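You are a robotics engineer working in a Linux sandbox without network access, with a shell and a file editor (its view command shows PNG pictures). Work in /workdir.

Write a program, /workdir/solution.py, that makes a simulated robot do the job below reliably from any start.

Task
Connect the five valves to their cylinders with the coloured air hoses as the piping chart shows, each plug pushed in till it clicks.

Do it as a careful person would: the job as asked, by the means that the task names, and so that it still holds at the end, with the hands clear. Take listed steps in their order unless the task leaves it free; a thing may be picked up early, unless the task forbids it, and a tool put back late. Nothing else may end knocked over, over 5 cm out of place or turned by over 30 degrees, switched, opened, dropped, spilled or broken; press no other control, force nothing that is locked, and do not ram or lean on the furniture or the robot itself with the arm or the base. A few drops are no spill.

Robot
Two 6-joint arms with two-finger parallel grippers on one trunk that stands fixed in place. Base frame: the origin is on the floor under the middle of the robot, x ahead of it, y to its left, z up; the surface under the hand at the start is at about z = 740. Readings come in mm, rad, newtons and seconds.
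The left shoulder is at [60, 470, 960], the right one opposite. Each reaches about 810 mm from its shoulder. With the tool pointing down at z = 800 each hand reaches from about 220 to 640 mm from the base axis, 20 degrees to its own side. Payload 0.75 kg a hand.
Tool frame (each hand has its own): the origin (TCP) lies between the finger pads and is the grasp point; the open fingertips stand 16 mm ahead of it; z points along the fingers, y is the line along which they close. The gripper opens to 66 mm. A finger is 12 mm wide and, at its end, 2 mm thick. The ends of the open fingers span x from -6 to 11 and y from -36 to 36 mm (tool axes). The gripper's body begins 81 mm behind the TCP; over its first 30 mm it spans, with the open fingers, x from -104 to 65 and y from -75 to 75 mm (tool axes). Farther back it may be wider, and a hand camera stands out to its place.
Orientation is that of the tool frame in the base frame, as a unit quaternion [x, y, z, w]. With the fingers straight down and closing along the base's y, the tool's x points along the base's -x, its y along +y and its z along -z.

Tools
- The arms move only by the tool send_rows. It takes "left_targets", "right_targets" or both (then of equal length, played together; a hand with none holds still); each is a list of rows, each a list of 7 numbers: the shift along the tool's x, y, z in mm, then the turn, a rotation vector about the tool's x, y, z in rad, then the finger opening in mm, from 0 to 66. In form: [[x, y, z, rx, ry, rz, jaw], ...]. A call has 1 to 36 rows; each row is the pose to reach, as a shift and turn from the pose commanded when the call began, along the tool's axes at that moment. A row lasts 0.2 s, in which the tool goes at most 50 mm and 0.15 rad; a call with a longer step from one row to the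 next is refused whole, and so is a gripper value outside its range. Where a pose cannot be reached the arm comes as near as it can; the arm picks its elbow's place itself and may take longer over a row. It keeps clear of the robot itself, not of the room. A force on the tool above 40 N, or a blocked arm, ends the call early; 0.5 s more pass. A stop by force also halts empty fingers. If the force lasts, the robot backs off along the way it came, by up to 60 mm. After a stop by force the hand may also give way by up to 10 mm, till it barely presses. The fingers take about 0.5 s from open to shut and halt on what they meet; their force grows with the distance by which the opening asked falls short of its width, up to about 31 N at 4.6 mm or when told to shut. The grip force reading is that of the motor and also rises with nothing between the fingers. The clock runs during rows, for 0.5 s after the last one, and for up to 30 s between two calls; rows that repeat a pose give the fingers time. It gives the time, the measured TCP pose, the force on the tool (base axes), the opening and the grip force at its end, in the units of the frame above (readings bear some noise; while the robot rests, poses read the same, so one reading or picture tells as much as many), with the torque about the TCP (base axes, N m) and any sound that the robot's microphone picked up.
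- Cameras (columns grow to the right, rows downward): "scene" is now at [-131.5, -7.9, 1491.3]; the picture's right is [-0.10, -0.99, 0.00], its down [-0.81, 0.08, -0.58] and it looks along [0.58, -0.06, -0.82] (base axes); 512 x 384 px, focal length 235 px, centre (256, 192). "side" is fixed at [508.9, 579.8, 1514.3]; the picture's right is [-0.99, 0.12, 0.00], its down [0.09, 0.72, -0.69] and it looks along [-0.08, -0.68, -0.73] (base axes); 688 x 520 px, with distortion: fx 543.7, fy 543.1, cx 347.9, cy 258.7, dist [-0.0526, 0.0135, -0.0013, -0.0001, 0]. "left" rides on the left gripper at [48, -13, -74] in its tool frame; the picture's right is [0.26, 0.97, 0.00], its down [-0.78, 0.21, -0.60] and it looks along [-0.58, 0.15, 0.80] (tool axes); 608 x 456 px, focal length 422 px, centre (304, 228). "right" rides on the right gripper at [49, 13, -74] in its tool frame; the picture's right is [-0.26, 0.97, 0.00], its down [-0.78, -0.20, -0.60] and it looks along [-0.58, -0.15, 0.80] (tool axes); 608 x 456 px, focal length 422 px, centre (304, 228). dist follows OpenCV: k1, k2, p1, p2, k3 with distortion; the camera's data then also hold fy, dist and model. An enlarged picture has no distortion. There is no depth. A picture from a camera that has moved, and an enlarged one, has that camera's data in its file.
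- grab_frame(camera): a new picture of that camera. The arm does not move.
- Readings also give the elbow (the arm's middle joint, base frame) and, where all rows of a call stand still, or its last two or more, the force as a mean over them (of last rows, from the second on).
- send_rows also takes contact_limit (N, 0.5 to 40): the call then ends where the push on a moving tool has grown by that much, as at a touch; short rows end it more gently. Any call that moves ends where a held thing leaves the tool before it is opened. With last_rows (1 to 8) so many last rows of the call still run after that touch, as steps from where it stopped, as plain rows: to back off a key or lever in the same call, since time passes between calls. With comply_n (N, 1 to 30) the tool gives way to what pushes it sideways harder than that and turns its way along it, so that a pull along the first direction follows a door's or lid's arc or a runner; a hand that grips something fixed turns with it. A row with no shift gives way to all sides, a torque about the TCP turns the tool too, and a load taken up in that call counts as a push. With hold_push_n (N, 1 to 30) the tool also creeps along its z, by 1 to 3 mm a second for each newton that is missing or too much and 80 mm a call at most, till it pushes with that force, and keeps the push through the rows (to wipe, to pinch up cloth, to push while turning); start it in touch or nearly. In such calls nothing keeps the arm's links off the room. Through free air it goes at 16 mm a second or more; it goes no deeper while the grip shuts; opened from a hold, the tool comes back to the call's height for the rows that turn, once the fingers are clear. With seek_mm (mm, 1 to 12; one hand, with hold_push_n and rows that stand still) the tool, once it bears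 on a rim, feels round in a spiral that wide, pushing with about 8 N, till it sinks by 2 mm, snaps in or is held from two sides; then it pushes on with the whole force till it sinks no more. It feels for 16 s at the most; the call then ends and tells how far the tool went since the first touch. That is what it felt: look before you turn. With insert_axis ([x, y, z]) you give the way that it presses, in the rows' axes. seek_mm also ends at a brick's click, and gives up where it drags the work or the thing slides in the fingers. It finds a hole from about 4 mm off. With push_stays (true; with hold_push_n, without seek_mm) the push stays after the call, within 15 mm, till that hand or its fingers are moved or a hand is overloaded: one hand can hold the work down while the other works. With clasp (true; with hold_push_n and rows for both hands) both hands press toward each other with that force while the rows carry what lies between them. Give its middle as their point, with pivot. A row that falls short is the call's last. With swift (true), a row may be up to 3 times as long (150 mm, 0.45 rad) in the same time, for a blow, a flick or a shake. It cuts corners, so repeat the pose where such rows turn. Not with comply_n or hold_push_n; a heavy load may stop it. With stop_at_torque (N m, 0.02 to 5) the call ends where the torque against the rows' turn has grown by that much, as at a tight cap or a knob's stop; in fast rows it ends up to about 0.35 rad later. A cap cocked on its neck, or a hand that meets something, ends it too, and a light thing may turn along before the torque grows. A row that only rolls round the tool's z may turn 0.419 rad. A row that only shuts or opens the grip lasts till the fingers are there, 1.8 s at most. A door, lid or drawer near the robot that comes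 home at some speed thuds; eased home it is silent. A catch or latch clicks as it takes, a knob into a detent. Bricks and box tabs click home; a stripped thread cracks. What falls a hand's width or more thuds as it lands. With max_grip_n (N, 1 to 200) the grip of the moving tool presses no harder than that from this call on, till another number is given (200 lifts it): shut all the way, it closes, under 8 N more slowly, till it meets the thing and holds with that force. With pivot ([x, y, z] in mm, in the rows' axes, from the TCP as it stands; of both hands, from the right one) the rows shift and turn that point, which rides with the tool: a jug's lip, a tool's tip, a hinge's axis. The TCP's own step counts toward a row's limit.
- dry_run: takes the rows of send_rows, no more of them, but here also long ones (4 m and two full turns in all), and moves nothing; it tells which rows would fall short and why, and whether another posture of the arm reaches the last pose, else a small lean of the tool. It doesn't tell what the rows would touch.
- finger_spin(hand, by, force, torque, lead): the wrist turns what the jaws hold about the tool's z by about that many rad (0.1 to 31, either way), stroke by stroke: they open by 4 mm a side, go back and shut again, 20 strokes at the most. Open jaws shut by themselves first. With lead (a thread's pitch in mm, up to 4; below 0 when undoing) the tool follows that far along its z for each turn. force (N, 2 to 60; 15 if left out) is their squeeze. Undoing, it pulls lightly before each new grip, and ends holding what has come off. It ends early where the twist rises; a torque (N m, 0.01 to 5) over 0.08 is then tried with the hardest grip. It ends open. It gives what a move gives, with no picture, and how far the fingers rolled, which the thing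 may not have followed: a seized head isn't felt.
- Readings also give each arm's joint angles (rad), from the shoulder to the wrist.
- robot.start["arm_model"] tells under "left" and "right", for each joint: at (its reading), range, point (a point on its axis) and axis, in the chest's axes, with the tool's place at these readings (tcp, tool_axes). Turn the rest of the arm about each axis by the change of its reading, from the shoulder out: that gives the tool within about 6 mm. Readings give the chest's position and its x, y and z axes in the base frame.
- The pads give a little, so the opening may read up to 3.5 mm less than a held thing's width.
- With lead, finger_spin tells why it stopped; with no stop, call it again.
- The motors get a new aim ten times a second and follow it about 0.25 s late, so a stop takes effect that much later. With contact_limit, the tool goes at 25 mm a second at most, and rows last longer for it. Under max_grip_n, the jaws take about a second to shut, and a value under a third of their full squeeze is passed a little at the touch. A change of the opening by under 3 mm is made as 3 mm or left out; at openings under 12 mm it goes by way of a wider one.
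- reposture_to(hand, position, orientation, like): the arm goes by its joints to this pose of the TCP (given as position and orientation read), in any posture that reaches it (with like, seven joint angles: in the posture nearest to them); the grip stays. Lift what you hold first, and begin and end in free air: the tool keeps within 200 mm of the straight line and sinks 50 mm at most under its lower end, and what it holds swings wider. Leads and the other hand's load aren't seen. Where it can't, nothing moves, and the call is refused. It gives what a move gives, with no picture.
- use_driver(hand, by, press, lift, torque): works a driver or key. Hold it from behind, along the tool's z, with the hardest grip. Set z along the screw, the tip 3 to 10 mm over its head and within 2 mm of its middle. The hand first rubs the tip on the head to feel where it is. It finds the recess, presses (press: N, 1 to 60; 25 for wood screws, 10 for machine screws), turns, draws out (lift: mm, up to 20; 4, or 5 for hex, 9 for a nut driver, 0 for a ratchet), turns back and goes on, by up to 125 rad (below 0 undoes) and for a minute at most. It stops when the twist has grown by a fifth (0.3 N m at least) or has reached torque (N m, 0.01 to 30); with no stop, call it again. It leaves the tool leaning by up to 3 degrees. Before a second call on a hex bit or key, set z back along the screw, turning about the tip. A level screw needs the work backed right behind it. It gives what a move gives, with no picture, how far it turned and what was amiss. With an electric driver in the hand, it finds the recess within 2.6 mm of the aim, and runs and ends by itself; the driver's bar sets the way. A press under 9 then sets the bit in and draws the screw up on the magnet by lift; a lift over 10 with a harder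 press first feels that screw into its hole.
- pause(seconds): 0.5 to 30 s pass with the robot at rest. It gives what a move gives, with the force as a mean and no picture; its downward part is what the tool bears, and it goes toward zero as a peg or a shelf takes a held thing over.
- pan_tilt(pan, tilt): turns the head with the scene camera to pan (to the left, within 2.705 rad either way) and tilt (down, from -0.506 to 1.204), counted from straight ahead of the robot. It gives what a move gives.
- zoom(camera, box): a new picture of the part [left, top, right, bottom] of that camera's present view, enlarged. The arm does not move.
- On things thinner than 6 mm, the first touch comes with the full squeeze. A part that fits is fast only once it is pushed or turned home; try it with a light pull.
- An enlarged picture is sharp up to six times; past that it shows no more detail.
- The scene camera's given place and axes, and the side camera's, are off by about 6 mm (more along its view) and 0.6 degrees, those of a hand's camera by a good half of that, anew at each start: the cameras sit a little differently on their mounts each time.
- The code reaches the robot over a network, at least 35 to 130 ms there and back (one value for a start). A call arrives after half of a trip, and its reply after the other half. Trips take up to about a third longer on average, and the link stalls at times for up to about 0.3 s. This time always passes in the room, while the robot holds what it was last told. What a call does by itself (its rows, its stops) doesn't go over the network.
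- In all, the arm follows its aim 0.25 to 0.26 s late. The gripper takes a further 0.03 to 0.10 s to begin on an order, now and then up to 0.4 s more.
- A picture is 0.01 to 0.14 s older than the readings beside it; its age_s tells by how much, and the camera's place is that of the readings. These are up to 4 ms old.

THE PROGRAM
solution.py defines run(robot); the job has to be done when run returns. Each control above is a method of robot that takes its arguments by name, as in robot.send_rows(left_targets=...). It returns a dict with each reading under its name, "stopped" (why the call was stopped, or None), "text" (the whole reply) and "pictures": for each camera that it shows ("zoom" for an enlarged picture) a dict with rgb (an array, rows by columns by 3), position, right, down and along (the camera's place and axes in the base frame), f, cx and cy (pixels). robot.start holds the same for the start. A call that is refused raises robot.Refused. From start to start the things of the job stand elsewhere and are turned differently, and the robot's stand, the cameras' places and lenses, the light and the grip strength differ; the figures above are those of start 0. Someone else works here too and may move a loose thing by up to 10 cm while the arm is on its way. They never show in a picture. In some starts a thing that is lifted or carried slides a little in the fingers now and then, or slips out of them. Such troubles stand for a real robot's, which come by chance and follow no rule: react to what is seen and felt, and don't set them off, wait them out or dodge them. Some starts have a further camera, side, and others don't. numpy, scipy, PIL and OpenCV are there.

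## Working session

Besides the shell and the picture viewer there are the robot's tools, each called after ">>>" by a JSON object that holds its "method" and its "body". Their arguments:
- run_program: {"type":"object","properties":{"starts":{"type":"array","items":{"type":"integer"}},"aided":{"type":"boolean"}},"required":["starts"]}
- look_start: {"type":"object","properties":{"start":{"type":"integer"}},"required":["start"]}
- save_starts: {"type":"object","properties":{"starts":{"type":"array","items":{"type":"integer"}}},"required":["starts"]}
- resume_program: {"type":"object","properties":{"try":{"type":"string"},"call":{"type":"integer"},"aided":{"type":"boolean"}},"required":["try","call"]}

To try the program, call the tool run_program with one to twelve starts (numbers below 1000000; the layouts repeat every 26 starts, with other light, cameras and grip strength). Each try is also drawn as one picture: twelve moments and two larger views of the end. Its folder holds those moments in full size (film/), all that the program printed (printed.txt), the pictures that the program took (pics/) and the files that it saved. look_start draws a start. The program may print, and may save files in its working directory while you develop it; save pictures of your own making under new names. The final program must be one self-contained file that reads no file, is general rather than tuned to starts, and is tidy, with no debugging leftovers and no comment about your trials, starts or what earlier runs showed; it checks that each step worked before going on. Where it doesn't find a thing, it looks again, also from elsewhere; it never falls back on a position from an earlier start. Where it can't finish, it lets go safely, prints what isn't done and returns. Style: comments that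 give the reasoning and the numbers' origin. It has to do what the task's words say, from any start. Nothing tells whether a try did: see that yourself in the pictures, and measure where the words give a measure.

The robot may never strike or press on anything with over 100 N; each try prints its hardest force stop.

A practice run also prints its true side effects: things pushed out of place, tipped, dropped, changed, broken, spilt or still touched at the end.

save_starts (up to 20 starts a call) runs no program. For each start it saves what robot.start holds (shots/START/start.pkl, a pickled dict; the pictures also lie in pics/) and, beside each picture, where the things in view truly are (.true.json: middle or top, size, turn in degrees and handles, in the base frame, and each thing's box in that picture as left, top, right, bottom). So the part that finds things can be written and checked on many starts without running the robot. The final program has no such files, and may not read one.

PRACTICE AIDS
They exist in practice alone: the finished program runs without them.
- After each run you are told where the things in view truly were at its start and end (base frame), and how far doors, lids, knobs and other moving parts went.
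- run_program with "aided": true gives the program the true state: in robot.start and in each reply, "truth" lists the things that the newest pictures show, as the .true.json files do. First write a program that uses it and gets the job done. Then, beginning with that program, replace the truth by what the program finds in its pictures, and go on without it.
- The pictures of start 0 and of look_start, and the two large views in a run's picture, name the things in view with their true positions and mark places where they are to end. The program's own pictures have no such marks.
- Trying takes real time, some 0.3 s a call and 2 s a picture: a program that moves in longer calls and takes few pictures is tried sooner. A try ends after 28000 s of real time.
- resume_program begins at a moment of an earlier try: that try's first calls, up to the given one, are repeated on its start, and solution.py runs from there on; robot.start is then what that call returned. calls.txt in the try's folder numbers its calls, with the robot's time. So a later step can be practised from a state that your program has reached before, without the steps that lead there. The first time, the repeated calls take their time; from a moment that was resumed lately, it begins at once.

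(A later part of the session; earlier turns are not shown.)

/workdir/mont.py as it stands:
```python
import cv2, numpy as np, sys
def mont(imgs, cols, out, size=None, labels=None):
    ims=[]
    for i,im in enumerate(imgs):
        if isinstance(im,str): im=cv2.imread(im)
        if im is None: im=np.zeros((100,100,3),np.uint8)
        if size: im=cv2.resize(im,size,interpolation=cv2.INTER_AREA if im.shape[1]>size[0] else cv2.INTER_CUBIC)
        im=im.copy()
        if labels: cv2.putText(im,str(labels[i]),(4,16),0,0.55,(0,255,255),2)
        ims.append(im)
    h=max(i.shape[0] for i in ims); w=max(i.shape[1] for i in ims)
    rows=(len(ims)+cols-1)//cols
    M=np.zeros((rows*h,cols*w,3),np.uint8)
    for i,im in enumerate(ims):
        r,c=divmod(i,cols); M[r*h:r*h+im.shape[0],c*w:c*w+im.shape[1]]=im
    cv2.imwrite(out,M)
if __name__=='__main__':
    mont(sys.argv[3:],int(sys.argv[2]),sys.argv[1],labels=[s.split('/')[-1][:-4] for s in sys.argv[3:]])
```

```bash
cd /workdir && cp solution.py old/sol_021.py; grep -E "TAKE|PLUG|LAY|PRINT|touch|push|felt|NONE|STOP" runs/021_start0/dev.txt | cut -c1-120; python3 mont.py v/a.png 3 runs/021_start0/d*_survey.jpg
```

```text
[31 52s] TAKE left yellow [-33.1 164.2 -31.3] yaw 89 pitch 0.0 lean 0 roll 36 back crowd 0.00
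[41 68s] LAY [-115.   244.2  -31.3] yaw 89 pitch 0.0
[49 79s] TAKE right green [ -57.6 -225.   -31.3] yaw -87 pitch 0.0 lean 40 roll 24  crowd 0.01
[59 96s] PLUG green LANE 4 0.0
[60 96s]  felt held [ 5.6  0.  13.9] lean 40.6 skew 0.6 share 0.65
[73 112s]   touch [ 0.1  0.5 -0.7]
[75 115s]   push False
[91 129s]   touch [1.3 0.2 0.5]
[98 138s]   push True
[106 147s] TAKE right green [-74.6 138.  -31.3] yaw 69 pitch 0.0 lean 40 roll 0  crowd 0.00
[116 163s] PLUG green VALVE E 0.0
[117 163s]  felt held [ 4.  -0.1  8.8] lean 39.2 skew 0.2 share 0.85
[130 180s]   touch [0.9 1.3 0.3]
[132 182s]   push False
[148 197s]   touch [1.5 0.7 0.6]
[156 206s]   push True
[164 216s] TAKE left red [-142.7  107.9  -31.3] yaw 101 pitch 0.0 lean 0 roll 0  crowd 0.00
[174 232s] LAY [-145.   147.9  -31.3] yaw 71 pitch 0.0
[182 243s] TAKE left red [-152.6  153.   -31.3] yaw 87 pitch 0.0 lean 20 roll 0  crowd 0.00
[194 263s] LAY [-175.   193.   -31.3] yaw 87 pitch 0.0
[202 274s] TAKE right yellow [ -53.8 -295.2  -31.3] yaw -67 pitch 0.0 lean 40 roll 12  crowd 0.00
[212 290s] PLUG yellow VALVE C 0.0
[213 290s]  felt held [ 3.5 -0.  12.7] lean 40.5 skew 0.8 share 0.81
[226 304s]   touch [ 0.1  0.1 -0.3]
[235 315s]   push True
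[243 325s] TAKE left yellow [-216.   170.9  -31.3] yaw 98 pitch 0.0 lean 40 roll -12  crowd 0.13
[253 343s] PLUG yellow LANE 2 0.0
[254 343s]  felt held [-5.3 -0.3 20.4] lean 38.5 skew -0.5 share 0.89
[267 360s]   touch [ 0.5 -0.4  0.2]
[278 373s]   push False
[294 388s]   touch [ 0.9 -1.1  0.3]
[301 396s]   push True
[309 405s] TAKE left red [-177.9  198.8  -31.3] yaw 92 pitch 0.0 lean 40 roll -12  crowd 0.00
[319 423s] PLUG red LANE 1 0.0
[320 423s]  felt held [ 2.9  0.1 12.9] lean 38.9 skew 0.0 share 0.90
[333 439s]   touch [ 0.5 -0.1  0.5]
[341 449s]   push True
[349 458s] TAKE left red [-182.2 -106.8  -31.3] yaw -83 pitch 0.0 lean 40 roll 0  crowd 0.00
[359 472s] PLUG red VALVE A 0.0
[360 472s]  felt held [3.6 0.1 9. ] lean 38.0 skew -0.5 share 0.80
[373 490s]   touch [ 0.8  0.  -0.5]
[382 501s]   push True
[390 510s] TAKE right black [-136.2 -360.7  -31.3] yaw -62 pitch 0.0 lean 40 roll 0  crowd 0.00
[400 526s] PLUG black LIFT -8.0
[401 526s]  felt held [ 7.2 -0.2  5.9] lean 41.8 skew 0.5 share 0.67
[403 531s] PRINT black hose to LIFT: the port does not show
[405 534s] LAY [-120.  -296.4  -31.3] yaw -0 pitch 0.0
[413 545s] TAKE right blue [-262.7 -182.   -31.3] yaw -87 pitch 0.0 lean 40 roll -12  crowd 0.00
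[423 561s] PLUG blue LANE 3 0.0
[424 561s]  felt held [ 2.  -0.1 13. ] lean 38.9 skew -1.2 share 0.79
[437 577s]   touch [ 0.6  0.7 -0.1]
[439 579s]   push False
[455 595s]   touch [ 1.1  0.8 -0. ]
[457 597s]   push False
[473 612s]   touch [-0.   0.1 -1.4]
[477 616s]   push False
[493 631s]   touch [0.7 0.4 1.3]
[502 642s]   push True
[510 651s] TAKE right black [-220.3   85.8  -31.3] yaw 78 pitch 0.0 lean 40 roll 12  crowd 0.00
[520 665s] PLUG black VALVE D 0.0
[521 665s]  felt held [ 7.8 -0.1 10.4] lean 41.5 skew -0.2 share 0.81
[535 684s]   touch [ 0.5 -0.4  0. ]
[545 696s]   push True
[553 705s] TAKE right black [-149.5 -361.5  -31.3] yaw -64 pitch 0.0 lean 40 roll 0  crowd 0.00
[563 721s] PLUG black LIFT -8.0
[564 721s]  felt held [ 7.4 -0.1  6.6] lean 41.9 skew -0.1 share 0.77
[577 736s]   touch [1.5 0.6 0.3]
[586 746s]   push True
```

View /workdir/v/a.png

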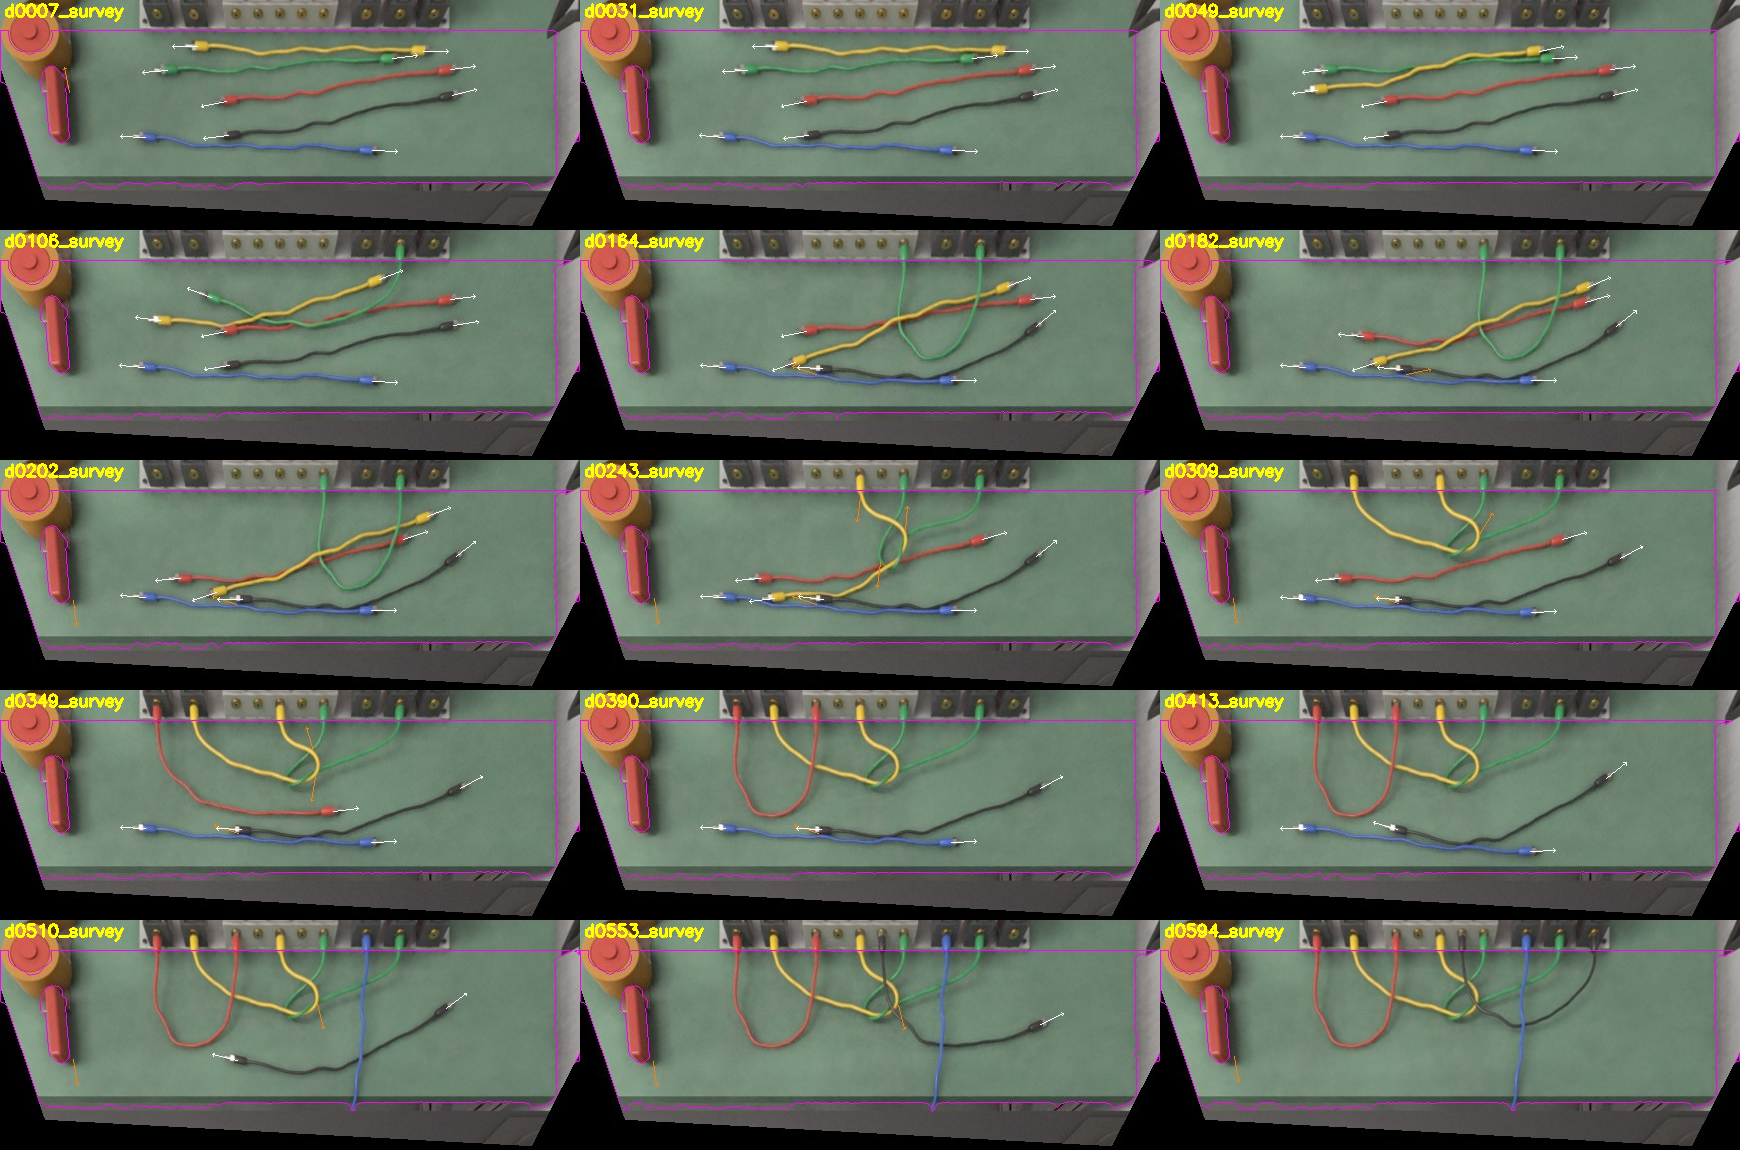

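```bash
cd /workdir && ls && wc -l src/*.py && cat build.sh
```

```text
build.sh
cal15.pkl
cal15b.pkl
e6.py
e7.py
e8.py
e9.py
fing3.py
kid.py
kin.py
last.py
lib1.py
mfit.py
mk.sh
mont.py
old
pics
plugs15.pkl
pobs.pkl
prog.py
racks15.pkl
runs
sfm.pkl
sfm.py
shots
solution.py
src
start0
start0_model.py
t1.py
t2.py
t3.py
t4.py
t5.py
t6.py
t7.py
t8.py
t9.py
util.py
v
views0.pkl
vis.py
  105 src/dev.py
  158 src/p1_geometry.py
  197 src/p2_vision.py
  216 src/p3_models.py
  173 src/p4_scene.py
  208 src/p5_hand.py
  178 src/p6_plan.py
  355 src/p7_job.py
 1590 total
#!/bin/bash
# ./build.sh [extra files]: program -> prog.py (importable), program + extras -> solution.py
cat src/p*.py > prog.py
if [ "$1" != "-" ]; then cat prog.py "$@" > solution.py; fi
```

```bash
cd /workdir && cat src/p1_geometry.py src/p2_vision.py
```

```text
import collections
import itertools

import cv2
import numpy as np
from scipy.optimize import least_squares
from scipy.spatial.transform import Rotation

X, Y, Z = np.eye(3)
DEG = np.pi / 180


# ---------------------------------------------------------------- geometry

def unit(v):
    v = np.asarray(v, float)
    return v / (np.linalg.norm(v) + 1e-12)


def wrap(angle):
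    return (angle + np.pi) % (2 * np.pi) - np.pi


def spin(axis, angle):
    """Rotation matrix about a unit axis."""
    x, y, z = axis
    c, s = np.cos(angle), np.sin(angle)
    k = 1 - c
    return np.array([[c + x * x * k, x * y * k - z * s, x * z * k + y * s],
                     [x * y * k + z * s, c + y * y * k, y * z * k - x * s],
                     [x * z * k - y * s, y * z * k + x * s, c + z * z * k]])


def nearest_rotation(M):
    u, _, v = np.linalg.svd(M)
    return u @ v


def angle_about(axis, u, v):
    """The turn about an axis that takes u toward v."""
    x, y, z = axis
    across = np.array([y * u[2] - z * u[1], z * u[0] - x * u[2], x * u[1] - y * u[0]])
    return np.arctan2(across @ v, u @ v - (axis @ u) * (axis @ v))


def frame(R=np.eye(3), p=(0, 0, 0)):
    T = np.eye(4)
    T[:3, :3], T[:3, 3] = R, p
    return T


def inverse(T):
    return frame(T[:3, :3].T, -T[:3, :3].T @ T[:3, 3])


def apply(T, points):
    return np.asarray(points, float) @ T[:3, :3].T + T[:3, 3]


def nudge(x):
    """The frame for six numbers: a shift and a rotation vector."""
    return frame(spin(unit(x[3:6]), np.linalg.norm(x[3:6])), x[:3])


def numbers(T):
    """The reverse of nudge."""
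    return np.r_[T[:3, 3], Rotation.from_matrix(T[:3, :3]).as_rotvec()]


def shifted(T, by):
    return frame(T[:3, :3], T[:3, 3] + by)


def between(A, B, share):
    """The pose part of the way from A to B: straight, and turning evenly."""
    return A @ nudge(share * numbers(inverse(A) @ B))


def heading(T):
    return np.arctan2(T[1, 0], T[0, 0])


def spread(shift, turn):
    """Covariance of a nudge from standard deviations in mm and degrees."""
    return np.diag(np.r_[np.broadcast_to(shift, 3), np.broadcast_to(turn, 3) * DEG] ** 2)


class Arm:
    """Kinematics of one arm as its motors see it, in the base frame."""

    JOINTS = [0, 1, 3, 4, 5, 6]  # the readings hold a seventh angle that never moves

    def __init__(self, start, side):
        model = start['arm_model'][side]
        chest = frame(np.array(start['chest axes'], float).T, start['chest position'])
        pick = lambda name: np.array(model[name], float)[self.JOINTS]
        self.at, self.range = pick('at'), pick('range')
        self.points = apply(chest, pick('point'))
        self.axes = np.array([unit(chest[:3, :3] @ a) for a in pick('axis')])
        self.tool = chest @ frame(nearest_rotation(np.array(model['tool_axes']).T), model['tcp'])
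        self.wrist = apply(inverse(self.tool), self.points[4])

    def chain(self, q):
        """The tool's pose, and a point and the direction of each joint's axis."""
        R, t, points, axes = np.eye(3), np.zeros(3), [], []
        for axis, point, angle in zip(self.axes, self.points, q - self.at):
            points.append(R @ point + t)
            axes.append(R @ axis)
            turn = spin(axis, angle)
            t, R = t + R @ (point - turn @ point), R @ turn
        return frame(R, t) @ self.tool, np.array(points), np.array(axes)

    def pose(self, q):
        return self.chain(q)[0]

    def jacobian(self, q, at):
        """Shift of a point on the tool (rows 0-2) and turn (rows 3-5) per radian of each joint."""
        _, points, axes = self.chain(q)
        return np.vstack([np.cross(axes, at - points).T, axes.T])

    def load(self, q):
        """Gravity's torque on each joint in N m, for rough masses at elbow, wrist and gripper."""
        T, points, axes = self.chain(q)
        weights = ((2, points[2], 7.), (3, points[4], 7.), (6, apply(T, [-10, 0, -120]), 8.))
        torque = np.zeros(6)
        for carriers, place, newtons in weights:
            torque[:carriers] += (np.cross(place - points, -newtons * Z) * axes).sum(1)[:carriers]
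        return torque / 1000

    def angles(self, T):
        """Joint angles for a tool pose, elbow up and wrist bent down; None beyond the arm's length."""
        a, at = self.axes, self.at
        shoulder, elbow, wrist = self.points[[1, 2, 4]]
        goal = apply(T, self.wrist) - shoulder
        upper, fore = elbow - shoulder, wrist - elbow
        bend = (goal @ goal - upper @ upper - fore @ fore) / (2 * np.sqrt((upper @ upper) * (fore @ fore)))
        if abs(bend) > 1:
            return None
        d = np.zeros(6)
        d[0] = angle_about(a[0], wrist - shoulder, goal)
        bent = angle_about(a[2], upper, fore)
        d[2] = np.sign(bent) * np.arccos(bend) - bent
        R0, R2 = spin(a[0], d[0]), spin(a[2], d[2])
        d[1] = angle_about(a[1], upper + R2 @ fore, R0.T @ goal)
        rest = (R0 @ spin(a[1], d[1]) @ R2).T @ T[:3, :3] @ self.tool[:3, :3].T
        along = rest @ a[5]
        tip, tipped = np.arccos(np.clip(a[3] @ along, -1, 1)), angle_about(a[4], a[3], a[5])
        d[4] = max(wrap(at[4] + k * tip - tipped) for k in (1, -1)) - at[4]
        R4 = spin(a[4], d[4])
        d[3] = angle_about(a[3], R4 @ a[5], along)
        d[5] = angle_about(a[5], a[4], (spin(a[3], d[3]) @ R4).T @ rest @ a[4])
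        return wrap(at + d)

    def room(self, q):
        """Radians to the nearest joint limit, or to the straight wrist at which the arm sticks."""
        if q is None:
            return -1.
        return min((q - self.range[:, 0]).min(), (self.range[:, 1] - q).min(), q[4] - .2)


# ---------------------------------------------------------------- fitting edge models to pictures

# Weights of red, green and blue that rise across an edge; ANY takes a change of any kind.
BRIGHT = np.ones(3) / 3
BRASS = np.array([.5, .5, -1])
PAPER = np.array([2.3, .3, -1.6])  # warm white on bluish grey
GREENISH = np.array([-1., 2, -1])
ANY = np.zeros(3)


def sample(image, uv):
    """Values at pixel coordinates in which the first pixel spans 0 to 1."""
    grid = (np.asarray(uv, np.float32) - .5).reshape(-1, uv.shape[-2] if uv.ndim > 2 else 1, 2)
    values = cv2.remap(image, grid[..., 0], grid[..., 1], cv2.INTER_LINEAR, borderMode=cv2.BORDER_REPLICATE)
    return values.reshape(uv.shape[:-1] + image.shape[2:])


class View:
    """A picture with its lens, and a mask of what the robot's own parts hide."""

    def __init__(self, picture):
        self.rgb = cv2.GaussianBlur(np.asarray(picture['rgb'], np.float32)[..., :3], (0, 0), .7)
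        self.f = float(picture['f'])
        self.centre = np.array([picture['cx'], picture['cy']], float)
        self.size = np.array(self.rgb.shape[1::-1])
        axes = np.array([picture['right'], picture['down'], picture['along']], float).T
        self.pose = frame(nearest_rotation(axes), picture['position'])
        self.hidden = np.zeros(self.rgb.shape[:2], np.uint8)

    def pixels(self, points):
        return self.centre + self.f * points[..., :2] / np.maximum(points[..., 2:], 1.)

    def margin(self, uv):
        return np.minimum(uv, self.size - uv).min(-1)

    def outline(self, points, image, value, grow=0):
        """Paints the convex hull of points (camera frame), grown by some pixels."""
        hull = cv2.convexHull(np.clip(16 * (self.pixels(points) - .5), -1e5, 1e5).astype(np.int32))
        cv2.fillConvexPoly(image, hull, value, shift=4)
        if grow:
            cv2.polylines(image, [hull], True, value, 2 * grow, shift=4)

    def hide(self, points, grow):
        self.outline(points, self.hidden, 255, grow)


class Edges:
    """Points on the edges of a model.

    Each has a tangent, a side toward which the weighted colour rises, the model's accuracy
    there (mm), the least step that counts (as a share of the brightness) and a part number.
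    """

    def __init__(self):
        self.rows = []

    def add(self, points, tangents, sides, weights, accuracy, least, part=0):
        n = len(points)
        self.rows.append(np.c_[points, np.broadcast_to(tangents, (n, 3)), np.broadcast_to(sides, (n, 3)),
                               np.tile([*weights, accuracy, least, part], (n, 1))])

    def line(self, a, b, side, *rest, pitch=2.5):
        a, b = np.array(a, float), np.array(b, float)
        n = max(2, int(np.linalg.norm(b - a) / pitch))
        self.add(a + np.outer((np.arange(n) + .5) / n, b - a), unit(b - a), side, *rest)

    def table(self):
        return np.vstack(self.rows)


POINT, TANGENT, SIDE, WEIGHTS = (np.s_[:, i:i + 3] for i in (0, 3, 6, 9))
ACCURACY, LEAST, PART = (np.s_[:, i] for i in (12, 13, 14))


def project_edges(view, edges, T):
    """The edges in sight, with their pixels, their normals and the pixels per mm."""
    points = apply(T, edges[POINT])
    uv = view.pixels(points)
    tangent, side = (view.pixels(points + .1 * edges[k] @ T[:3, :3].T) - uv for k in (TANGENT, SIDE))
    normal = tangent[:, ::-1] * [1, -1]
    normal *= (np.sign((normal * side).sum(1)) / (np.linalg.norm(normal, axis=1) + 1e-9))[:, None]
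    seen = (points[:, 2] > 25) & (view.margin(uv) > 4) & (sample(view.hidden, uv) == 0)
    return edges[seen], uv[seen], normal[seen], view.f / points[seen, 2]


def rise(steps, weights):
    """The weighted size of colour steps."""
    if weights.ndim == 1:
        return steps @ weights if weights.any() else np.sqrt(np.einsum('...i,...i', steps, steps)) / 1.7
    return np.where(weights.any(-1), (steps * weights).sum(-1), np.linalg.norm(steps, axis=-1) / 1.7)


def find_edges(view, edges, uv, normal, reach):
    """How far along its normal each edge shows in the picture, and whether it shows at all."""
    half = int(np.ceil(2 * reach)) + 6
    t = np.arange(-half, half + 1) * .5
    line = uv[:, None] + t[:, None] * normal[:, None]
    profile = sum(sample(view.rgb, line + k * normal[:, None, ::-1] * [1, -1]) for k in (-1, 0, 1)) / 3
    mean = (profile[:, :-2] + profile[:, 1:-1] + profile[:, 2:]) / 3
    ahead, behind, t = mean[:, 4:], mean[:, :-4], t[3:-3]
    # The peak is taken on the plain step: dividing by the brightness would drag it to the dark side.
    step = rise(ahead - behind, edges[WEIGHTS][:, None])
    strength = (step / ((ahead + behind).mean(-1) / 2 + 10) / edges[LEAST][:, None])[:, 1:-1]
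    peak = (step[:, 1:-1] >= step[:, :-2]) & (step[:, 1:-1] > step[:, 2:]) & (strength > 1)
    score = peak * (np.minimum(strength, 4) * np.exp(-(t[1:-1] / (reach + .5)) ** 2) + 1e-4 * strength)
    k, rows = score.argmax(1) + 1, np.arange(len(edges))
    a, b, c = step[rows, k - 1], step[rows, k], step[rows, k + 1]
    return t[k] + .25 * (a - c) / np.minimum(a - 2 * b + c, -1e-6), score.max(1) > 0


class Fit:
    """Lays an edge model on pictures of one camera.

    `pose(x)` takes the model to the camera's frame, x has the covariance `prior` about zero,
    and `model(eye)` gives the edges as seen from a point. The search narrows through `reaches`
    (pixels). `info` is what the pictures alone tell about x, `share` the part of the edges met.
    """

    def __init__(self, views, model, pose, prior, reaches, x=None):
        self.x = np.zeros(len(prior)) if x is None else np.array(x, float)
        self.info, self.parts, self.met = 0 * prior, np.zeros(0), np.zeros(0, bool)
        self.firmness = np.linalg.inv(prior)
        probes = np.diag(np.sqrt(np.diag(prior)) * 1e-3)
        for reach in reaches:
            T = pose(self.x)
            edges, near = model(inverse(T)[:3, 3]), [pose(self.x + e) for e in probes]
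            rows = [self.measure(view, edges, T, near, reach) for view in views]
            miss, found, noise, self.parts, slopes = (np.concatenate(column) for column in zip(*rows))
            if len(miss) < 4:
                self.met = np.zeros(len(miss), bool)
                break
            self.solve(miss, found, noise, slopes / np.diag(probes), reach)
        self.pose = pose(self.x)
        self.cov = np.linalg.inv(self.info + self.firmness)
        self.count = int(self.met.sum())
        self.share = self.count / max(len(self.met), 1)

    @staticmethod
    def measure(view, edges, T, near, reach):
        edges, uv, normal, scale = project_edges(view, edges, T)
        if not len(edges):
            return np.zeros(0), np.zeros(0, bool), np.zeros(0), np.zeros(0), np.zeros((0, len(near)))
        miss, found = find_edges(view, edges, uv, normal, reach)
        slopes = [((view.pixels(apply(N, edges[POINT])) - uv) * normal).sum(1) for N in near]
        return miss, found, np.hypot(edges[ACCURACY] * scale, .25), edges[PART], np.array(slopes).T

    def solve(self, miss, found, noise, J, reach):
        """Weighted least squares that trusts far misses less and less."""
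        step = np.zeros(len(self.x))
        for slack in reach / np.array([2, 4, 8, 8]):
            doubt = ((J @ step - miss) / np.maximum(1.5 * noise, slack)) ** 2
            # Neighbouring points err together, so four of them count as one.
            weight = found / (1 + doubt) ** 2 / np.maximum(noise, slack / 2) ** 2 / 4
            self.info = J.T @ (weight[:, None] * J)
            step = np.linalg.solve(self.info + self.firmness, J.T @ (weight * miss) - self.firmness @ self.x)
        self.x = self.x + step
        self.met = found & (abs(J @ step - miss) < 2.5 * noise)


class Matcher:
    """Scores a model's edges at every shift of the picture, up to a reach in pixels."""

    def __init__(self, view, reach, stride=1):
        self.view, self.reach, self.stride, self.maps = view, reach, stride, {}
        smooth = cv2.GaussianBlur(view.rgb, (0, 0), .6 + stride / 2)
        scale = 4 * (view.hidden == 0) / (smooth.mean(-1) + 10)
        self.slopes = [g * np.float32(scale[..., None]) for g in np.gradient(smooth, axis=(1, 0))]
        steps = np.arange(-reach, reach + 1, stride)
        self.shifts = np.stack(np.meshgrid(steps, steps), -1)

    def response(self, weights, least, direction):
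        """How well each pixel shows an edge of one kind whose normal points in one of 24 directions."""
        key = weights, least, direction
        if key not in self.maps:
            (du, dv), c, s = self.slopes, float(np.cos(direction * np.pi / 12)), float(np.sin(direction * np.pi / 12))
            along, across = (rise(g, np.float32(weights)) for g in (c * du + s * dv, c * dv - s * du))
            # Strong edges count a little more, which centres the match on them.
            strength = np.maximum(along - 1.5 * abs(across), 0) / float(least)
            self.maps[key] = np.pad(strength / (strength + 1), self.reach)
        return self.maps[key]

    def scores(self, edges, T):
        edges, uv, normal, _ = project_edges(self.view, edges, T)
        total, span = np.zeros(self.shifts.shape[:2], np.float32), 2 * self.reach + 1
        directions = np.round(np.arctan2(normal[:, 1], normal[:, 0]) * 12 / np.pi).astype(int) % 24
        for (u, v), weights, least, direction in zip(uv.astype(int).tolist(), edges[WEIGHTS].tolist(),
                                                     edges[LEAST].tolist(), directions.tolist()):
            response = self.response(tuple(weights), least, direction if any(weights) else direction % 12)
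            total += response[v:v + span:self.stride, u:u + span:self.stride]
        return total / max(len(edges), 20)

    def best(self, edges, T):
        """The best score and its shift."""
        scores = self.scores(edges, T)
        return scores.max(), self.shifts.reshape(-1, 2)[scores.argmax()]
```

```bash
cd /workdir && cat src/p3_models.py
```

```text
# ---------------------------------------------------------------- the things of the job
# All places are in the rack's frame: its origin is the mouth of valve C's port, X goes into the
# ports, Y to the left and Z up. Sizes (mm) are the parts' own, measured in close-up pictures.

PORTS = ('LANE 1', 'LANE 2', 'VALVE A', 'VALVE B', 'VALVE C', 'VALVE D', 'VALVE E', 'LANE 3', 'LANE 4', 'LIFT')
VALVES = range(2, 7)
PORT_Y = np.array([235., 165, 84, 42, 0, -42, -84, -165, -230, -295])
M = dict(ring=8.76, lip=4.39, bore=2.83, face=4.85, label_x=7.97, label_w=12.07, label_z0=22.88, label_z1=47.02,
         block=22.71, foot=-31.64, plate_x=4.17, bench=-39.67, tag_w=21.52, tag_z0=112.69, tag_z1=131.11, lift=-25,
         rear=2.64, rear_r=9.36)
BENCH = -39.3
CIRCLE = np.array([[0, np.cos(a), np.sin(a)] for a in np.arange(24) * np.pi / 12])


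def rack_edges(eye, M=M, PORT_Y=PORT_Y):
    """Brass rings, labels, blocks and the base plate's edge; a ring's part number is its port's plus one."""
    edges, around = Edges(), np.cross(X, CIRCLE)

    def sign(x, y, half, low, high, *rest):
        for k, z in ((-1, low), (1, high)):
            edges.line((x, y + k * half, low + 1), (x, y + k * half, high - 1), -k * Y, *rest)
            edges.line((x, y - half + 1, z), (x, y + half - 1, z), -k * Z, *rest)

    for port, y in enumerate(PORT_Y):
        facing = CIRCLE @ unit(eye - y * Y)
        for x, radius, where, side, weights, accuracy in (
                (0, M['ring'], facing < 0, -1, BRASS, .15), (M['rear'], M['rear_r'], facing > .1, -1, BRASS, .3),
                (0, M['lip'], facing < 2, 1, BRASS, .12), (0, M['bore'], facing < 2, 1, BRIGHT, .12)):
            edges.add((x, y, 0) + radius * CIRCLE[where], around[where], side * CIRCLE[where],
                      weights, accuracy, .12, port + 1)
        if port in VALVES:
            sign(M['label_x'], y, M['label_w'], M['label_z0'], M['label_z1'], PAPER, .15, .1)
            continue
        lower = M['lift'] * (PORTS[port] == 'LIFT')
        sign(M['face'], y, M['tag_w'], M['tag_z0'] + lower, M['tag_z1'] + lower, BRIGHT, .25, .2)
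        for k in (-1, 1):
            if k * (eye[1] - y) < M['block'] - 2:
                corner = np.array([M['face'], y + k * M['block'], 0])
                edges.line(corner + (M['foot'] + 2) * Z, corner + 16 * Z, k * Y, BRIGHT, .4, .1, pitch=4)
        edges.line((M['face'], y - 20, M['foot']), (M['face'], y + 20, M['foot']), -Z, BRIGHT, .4, .15, pitch=4)
    edges.line((M['plate_x'], -335, M['bench']), (M['plate_x'], 270, M['bench']), -Z, GREENISH, .4, .06, pitch=4)
    return edges.table()


# A finger's corners in the tool's axes, y counted outward from its pad: the tip's three corners,
# then the far ends of the edge that leads, of the back edge and of the ridge that faces the camera.
FINGER = np.array([[8.56, -.1, 15.03], [8.11, 1.4, 15.9], [-.32, -.3, 14.1],
                   [-16.62, 4.05, -25.93], [16.68, 18.02, -24.11], [20, 5.4, -39]])


def finger_corners(gap, side):
    return (FINGER + gap / 2 * Y) * [1, side, 1]


def finger_edges(gap):
    edges = Edges()
    for side in (-1, 1):
        heel, back, toe, leading, trailing, _ = finger_corners(gap, side)
        edges.line(heel, toe, Z, BRIGHT, .2, .25, pitch=1)
        edges.line(toe, leading, -X, BRIGHT, .2, .25, pitch=2)
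        edges.line(back, trailing, X + side / 2 * Y, BRIGHT, .2, .25, pitch=2)
    return edges.table()


def finger_hull(gap, side):
    """The finger with its edges drawn on to beyond the picture's border."""
    corners = finger_corners(gap, side)
    tips, ends = corners[[2, 1, 0]], corners[3:]
    return np.vstack([corners, ends + (ends - tips) * [[.9], [.9], [.3]], [[-30, side * 70, -45]]])


# A plug's frame has x toward the tip and its origin in the middle of its 45 mm.
TIP, GRIP, SLEEVE = 22.5, -8., 7.35
LYING = BENCH + 8  # height of a lying plug's axis
G = dict(r=7.35, shoulder=-18.4, end=-22.5, end_r=5., hex0=2.2, hex1=9.2, hex_r=8.5, nip=3.)
HOSE_LENGTH = 453.  # between the plugs' middles
# Colour weights that rise from bench, steel or finger to the sleeve.
COLOURS = {'red': (1, -.6, -.4), 'blue': (-.5, -.5, 1), 'yellow': (.6, .4, -1), 'green': (-1.2, 1.5, -.3),
           'black': (0, -.7, -.3)}


def plug_edges(eye, colour, G=G):
    """Outline of the sleeve (part 1), the hexagon (part 2) and, where it shows, the nipple (part 3)."""
    edges, tint, around = Edges(), COLOURS[colour], np.cross(X, CIRCLE)
    aside = np.hypot(eye[1], eye[2]) + 1e-6
    toward = eye * (0, 1, 1) / aside

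    def flanks(first, narrow, last, wide, *rest):
        graze = (wide + (wide - narrow) * (eye[0] - last) / (last - first)) / aside
        for k in (-1, 1) if abs(graze) < .9 else ():
            out = graze * toward + k * np.sqrt(1 - graze ** 2) * np.cross(X, toward)
            edges.line(first * X + narrow * out, last * X + wide * out, -out, *rest, pitch=1.3)

    flanks(G['shoulder'] + 1, SLEEVE, G['hex0'] - 2, SLEEVE, tint, .1, .08, 1)
    flanks(G['end'], G['end_r'], G['shoulder'], SLEEVE, tint, .15, .08, 1)
    # The sleeve ends in a cone: its wide rim is the outline where the cone faces the eye, else its narrow one.
    slope = (G['r'] - G['end_r']) / (G['shoulder'] - G['end'])
    wall = CIRCLE @ eye - G['r']
    cone = wall - slope * (eye[0] - G['shoulder'])
    rim = (wall < 0) & (cone > 0)
    edges.add(G['shoulder'] * X + G['r'] * CIRCLE[rim], around[rim], -CIRCLE[rim], tint, .1, .08, 1)
    rim = (cone * (G['end'] - eye[0]) < 0) & (abs(CIRCLE @ toward) < .7)
    edges.add(G['end'] * X + G['end_r'] * CIRCLE[rim], around[rim], X, tint, .3, .08, 1)
    rim = CIRCLE @ toward > .3 if eye[0] < G['end'] - aside else []
    edges.add(G['end'] * X + G['end_r'] * CIRCLE[rim], around[rim], X, ANY, .15, .06, 1)
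    corners = G['hex_r'] * CIRCLE[::4]
    faces = CIRCLE[2::4] @ eye - SLEEVE > .1 * np.linalg.norm(eye)
    for i in range(6):
        a, b = corners[i], corners[(i + 1) % 6]
        if faces[i]:
            edges.line(a + G['hex0'] * X, b + G['hex0'] * X, -X, tint, .15, .08, 2, pitch=1.3)
            edges.line(a + G['hex1'] * X, b + G['hex1'] * X, -X, ANY, .1, .06, 2, pitch=1.3)
        if faces[i] or faces[i - 1]:
            edges.line(a + G['hex0'] * X, a + G['hex1'] * X, np.cross(X, a) - a, ANY, .1, .06, 2, pitch=1.6)
    bare = G['hex1'] + 1 + max(0, (G['hex1'] - eye[0]) / aside) * 9
    if bare < TIP - 3:
        flanks(bare, G['nip'], TIP - 1, G['nip'], ANY, .2, .1, 3)
    return edges.table()


def likeness(rgb, bench):
    """How much each pixel looks like each hose, 0 to 1, by colour ratios that the bench's green calibrates."""
    r, g, b = np.moveaxis(np.log((rgb + 10) / (np.float32(bench) + 10)), -1, 0)
    u, v = g - r, g - b
    # In (u, v) the bench is at 0, 0; grey -0.26, -0.14; red -1.2, -0.1; blue 0, -0.7;
    # yellow -0.4, 1; green 0.55, 0.3. Black is a grey half as bright as the bench.
    above = lambda value, low, high: np.clip((value - low) / (high - low), 0, 1)
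    return {'red': above(u, -.5, -.8) * above(v, .45, .25),
            'blue': above(v, -.28, -.42) * above(u, -.3, -.15),
            'yellow': above(v, .4, .6) * above(abs(u + .4), .35, .22),
            'green': above(u, .15, .3) * above(v, -.05, .05),
            'black': above(g, -.25, -.45) * above(u, -.06, -.14) * above(u, -.5, -.4) * above(abs(v + .12), .22, .15)}


def find_plugs(view, T, like, places, yaws):
    """Lying plugs of one colour as (score, frame), best first, tried with the sleeve at each place and heading.

    The colour counts for a plug on the sleeve and the hose's stub, and against it beside and ahead;
    a clear plug scores 1.4, the same plug taken back to front about 1.
    """
    uv = view.pixels(apply(T, places))
    places = places[(view.margin(uv) > 6) & (sample(like, uv) > .5)][:4000] if len(places) else places
    if not len(places):
        return []
    axis = np.c_[np.cos(yaws), np.sin(yaws), 0 * yaws]
    ray = places - inverse(T)[:3, 3]
    side = np.cross(axis, (ray / np.linalg.norm(ray, axis=1, keepdims=True))[:, None])
    sine = np.linalg.norm(side, axis=-1, keepdims=True)
    # Seen aslant, the sleeve's round ends cover this much more of its axis.
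    side, overhang = side / sine, SLEEVE * np.sqrt(1 - np.minimum(sine, 1) ** 2) / sine

    def mean(alongs, acrosses):
        total = 0
        for along, across in itertools.product(alongs, acrosses):
            uv = view.pixels(apply(T, places[:, None] + along * axis + across * side))
            total = total + np.where(sample(view.hidden, uv) > 0, .5, sample(like, uv))
        return total / len(alongs) / len(acrosses)

    score = (mean((-8, -3, 3, 8), (-5, 0, 5)) - .6 * mean((-8, 0, 8), (-10, 10))
             - .5 * mean((13 + overhang, 17 + overhang), (-4, 0, 4)) - .4 * mean((-17 - overhang,), (-7, 7))
             + .4 * mean((-17 - overhang, -23 - overhang), (0,)))
    plugs = []
    while score.max() > .5 and len(plugs) < 4:
        i, k = np.unravel_index(score.argmax(), score.shape)
        near = np.linalg.norm(places - places[i], axis=1) < 22
        rows, columns = np.nonzero((score > score[i, k] - .04) & near[:, None] & (axis @ axis[k] > .8))
        way = unit(axis[columns].mean(0))
        plugs.append((score[i, k], frame(spin(Z, np.arctan2(way[1], way[0])), places[rows].mean(0) - GRIP * way)))
        score[near] = 0
    return plugs


def fit_plug(view, colour, T, prior, search=True):
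    """Fits a plug near T (plug to camera), after a search through all that the prior allows."""
    pose = lambda x: T @ nudge([*x[:3], 0, *x[4:]]) @ frame(spin(X, x[3]))
    fit = lambda x, reaches: Fit([view], lambda eye: plug_edges(eye, colour), pose, prior, reaches, x)
    if not search:
        return fit(None, [4, 3, 2, 2])
    doubt, firmness = np.sqrt(np.diag(prior)), np.linalg.inv(prior)
    ray, per_pixel = T[:3, :3].T @ unit(T[:3, 3]), T[2, 3] / view.f
    matcher = Matcher(view, int(3 * doubt[:3].max() / per_pixel * .7))
    moves = matcher.shifts @ T[:2, :3] * per_pixel

    def tries(deviation, step):
        """Steps of a size that shifts the outline by 3 pixels when it is 100 mm from the camera."""
        step *= T[2, 3] / 100
        return np.arange(-round(2 * deviation / step), round(2 * deviation / step) + 1) * step

    starts = []
    for roll in np.arange(-30, 30, 10) * DEG:
        edges, found = plug_edges(inverse(pose([0, 0, 0, roll, 0, 0]))[:3, 3], colour), []
        for depth, pitch, yaw in itertools.product(tries(np.sqrt(ray @ prior[:3, :3] @ ray), 4),
                                                   tries(doubt[4], 3 * DEG), tries(doubt[5], 4 * DEG)):
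            x = np.r_[depth * ray, roll, pitch, yaw]
            places = x[:3] + moves
            odd = ((places @ firmness[:3, :3]) * places).sum(-1) + x[3:] @ firmness[3:, 3:] @ x[3:]
            scores = matcher.scores(edges, pose(x)) - .004 * odd
            found.append((scores.max(), *places.reshape(-1, 3)[scores.argmax()], *x[3:]))
        starts.append(max(found))
    fits = [(score, fit(x, [3, 2, 2])) for score, *x in sorted(starts)[-3:]]
    score, best = max(fits, key=lambda f: f[0] + f[1].share / 2)
    best.score = score
    return best


def box(xs, ys, zs):
    return np.array([xs, ys, zs], float).T


# What the rack fills, as boxes of lowest and highest corner.
RACK_BOXES = np.array([box((4, 80), (-335, 275), (-40, -31)), box((4, 80), (-108, 108), (-31, 60))]
                      + [box(xs, (y - half, y + half), (-31, top - 25 * (name == 'LIFT')))
                         for port, (name, y) in enumerate(zip(PORTS, PORT_Y)) if port not in VALVES
                         for xs, half, top in (((4, 52), 23, 135), ((18, 38), 10, 165))])
```

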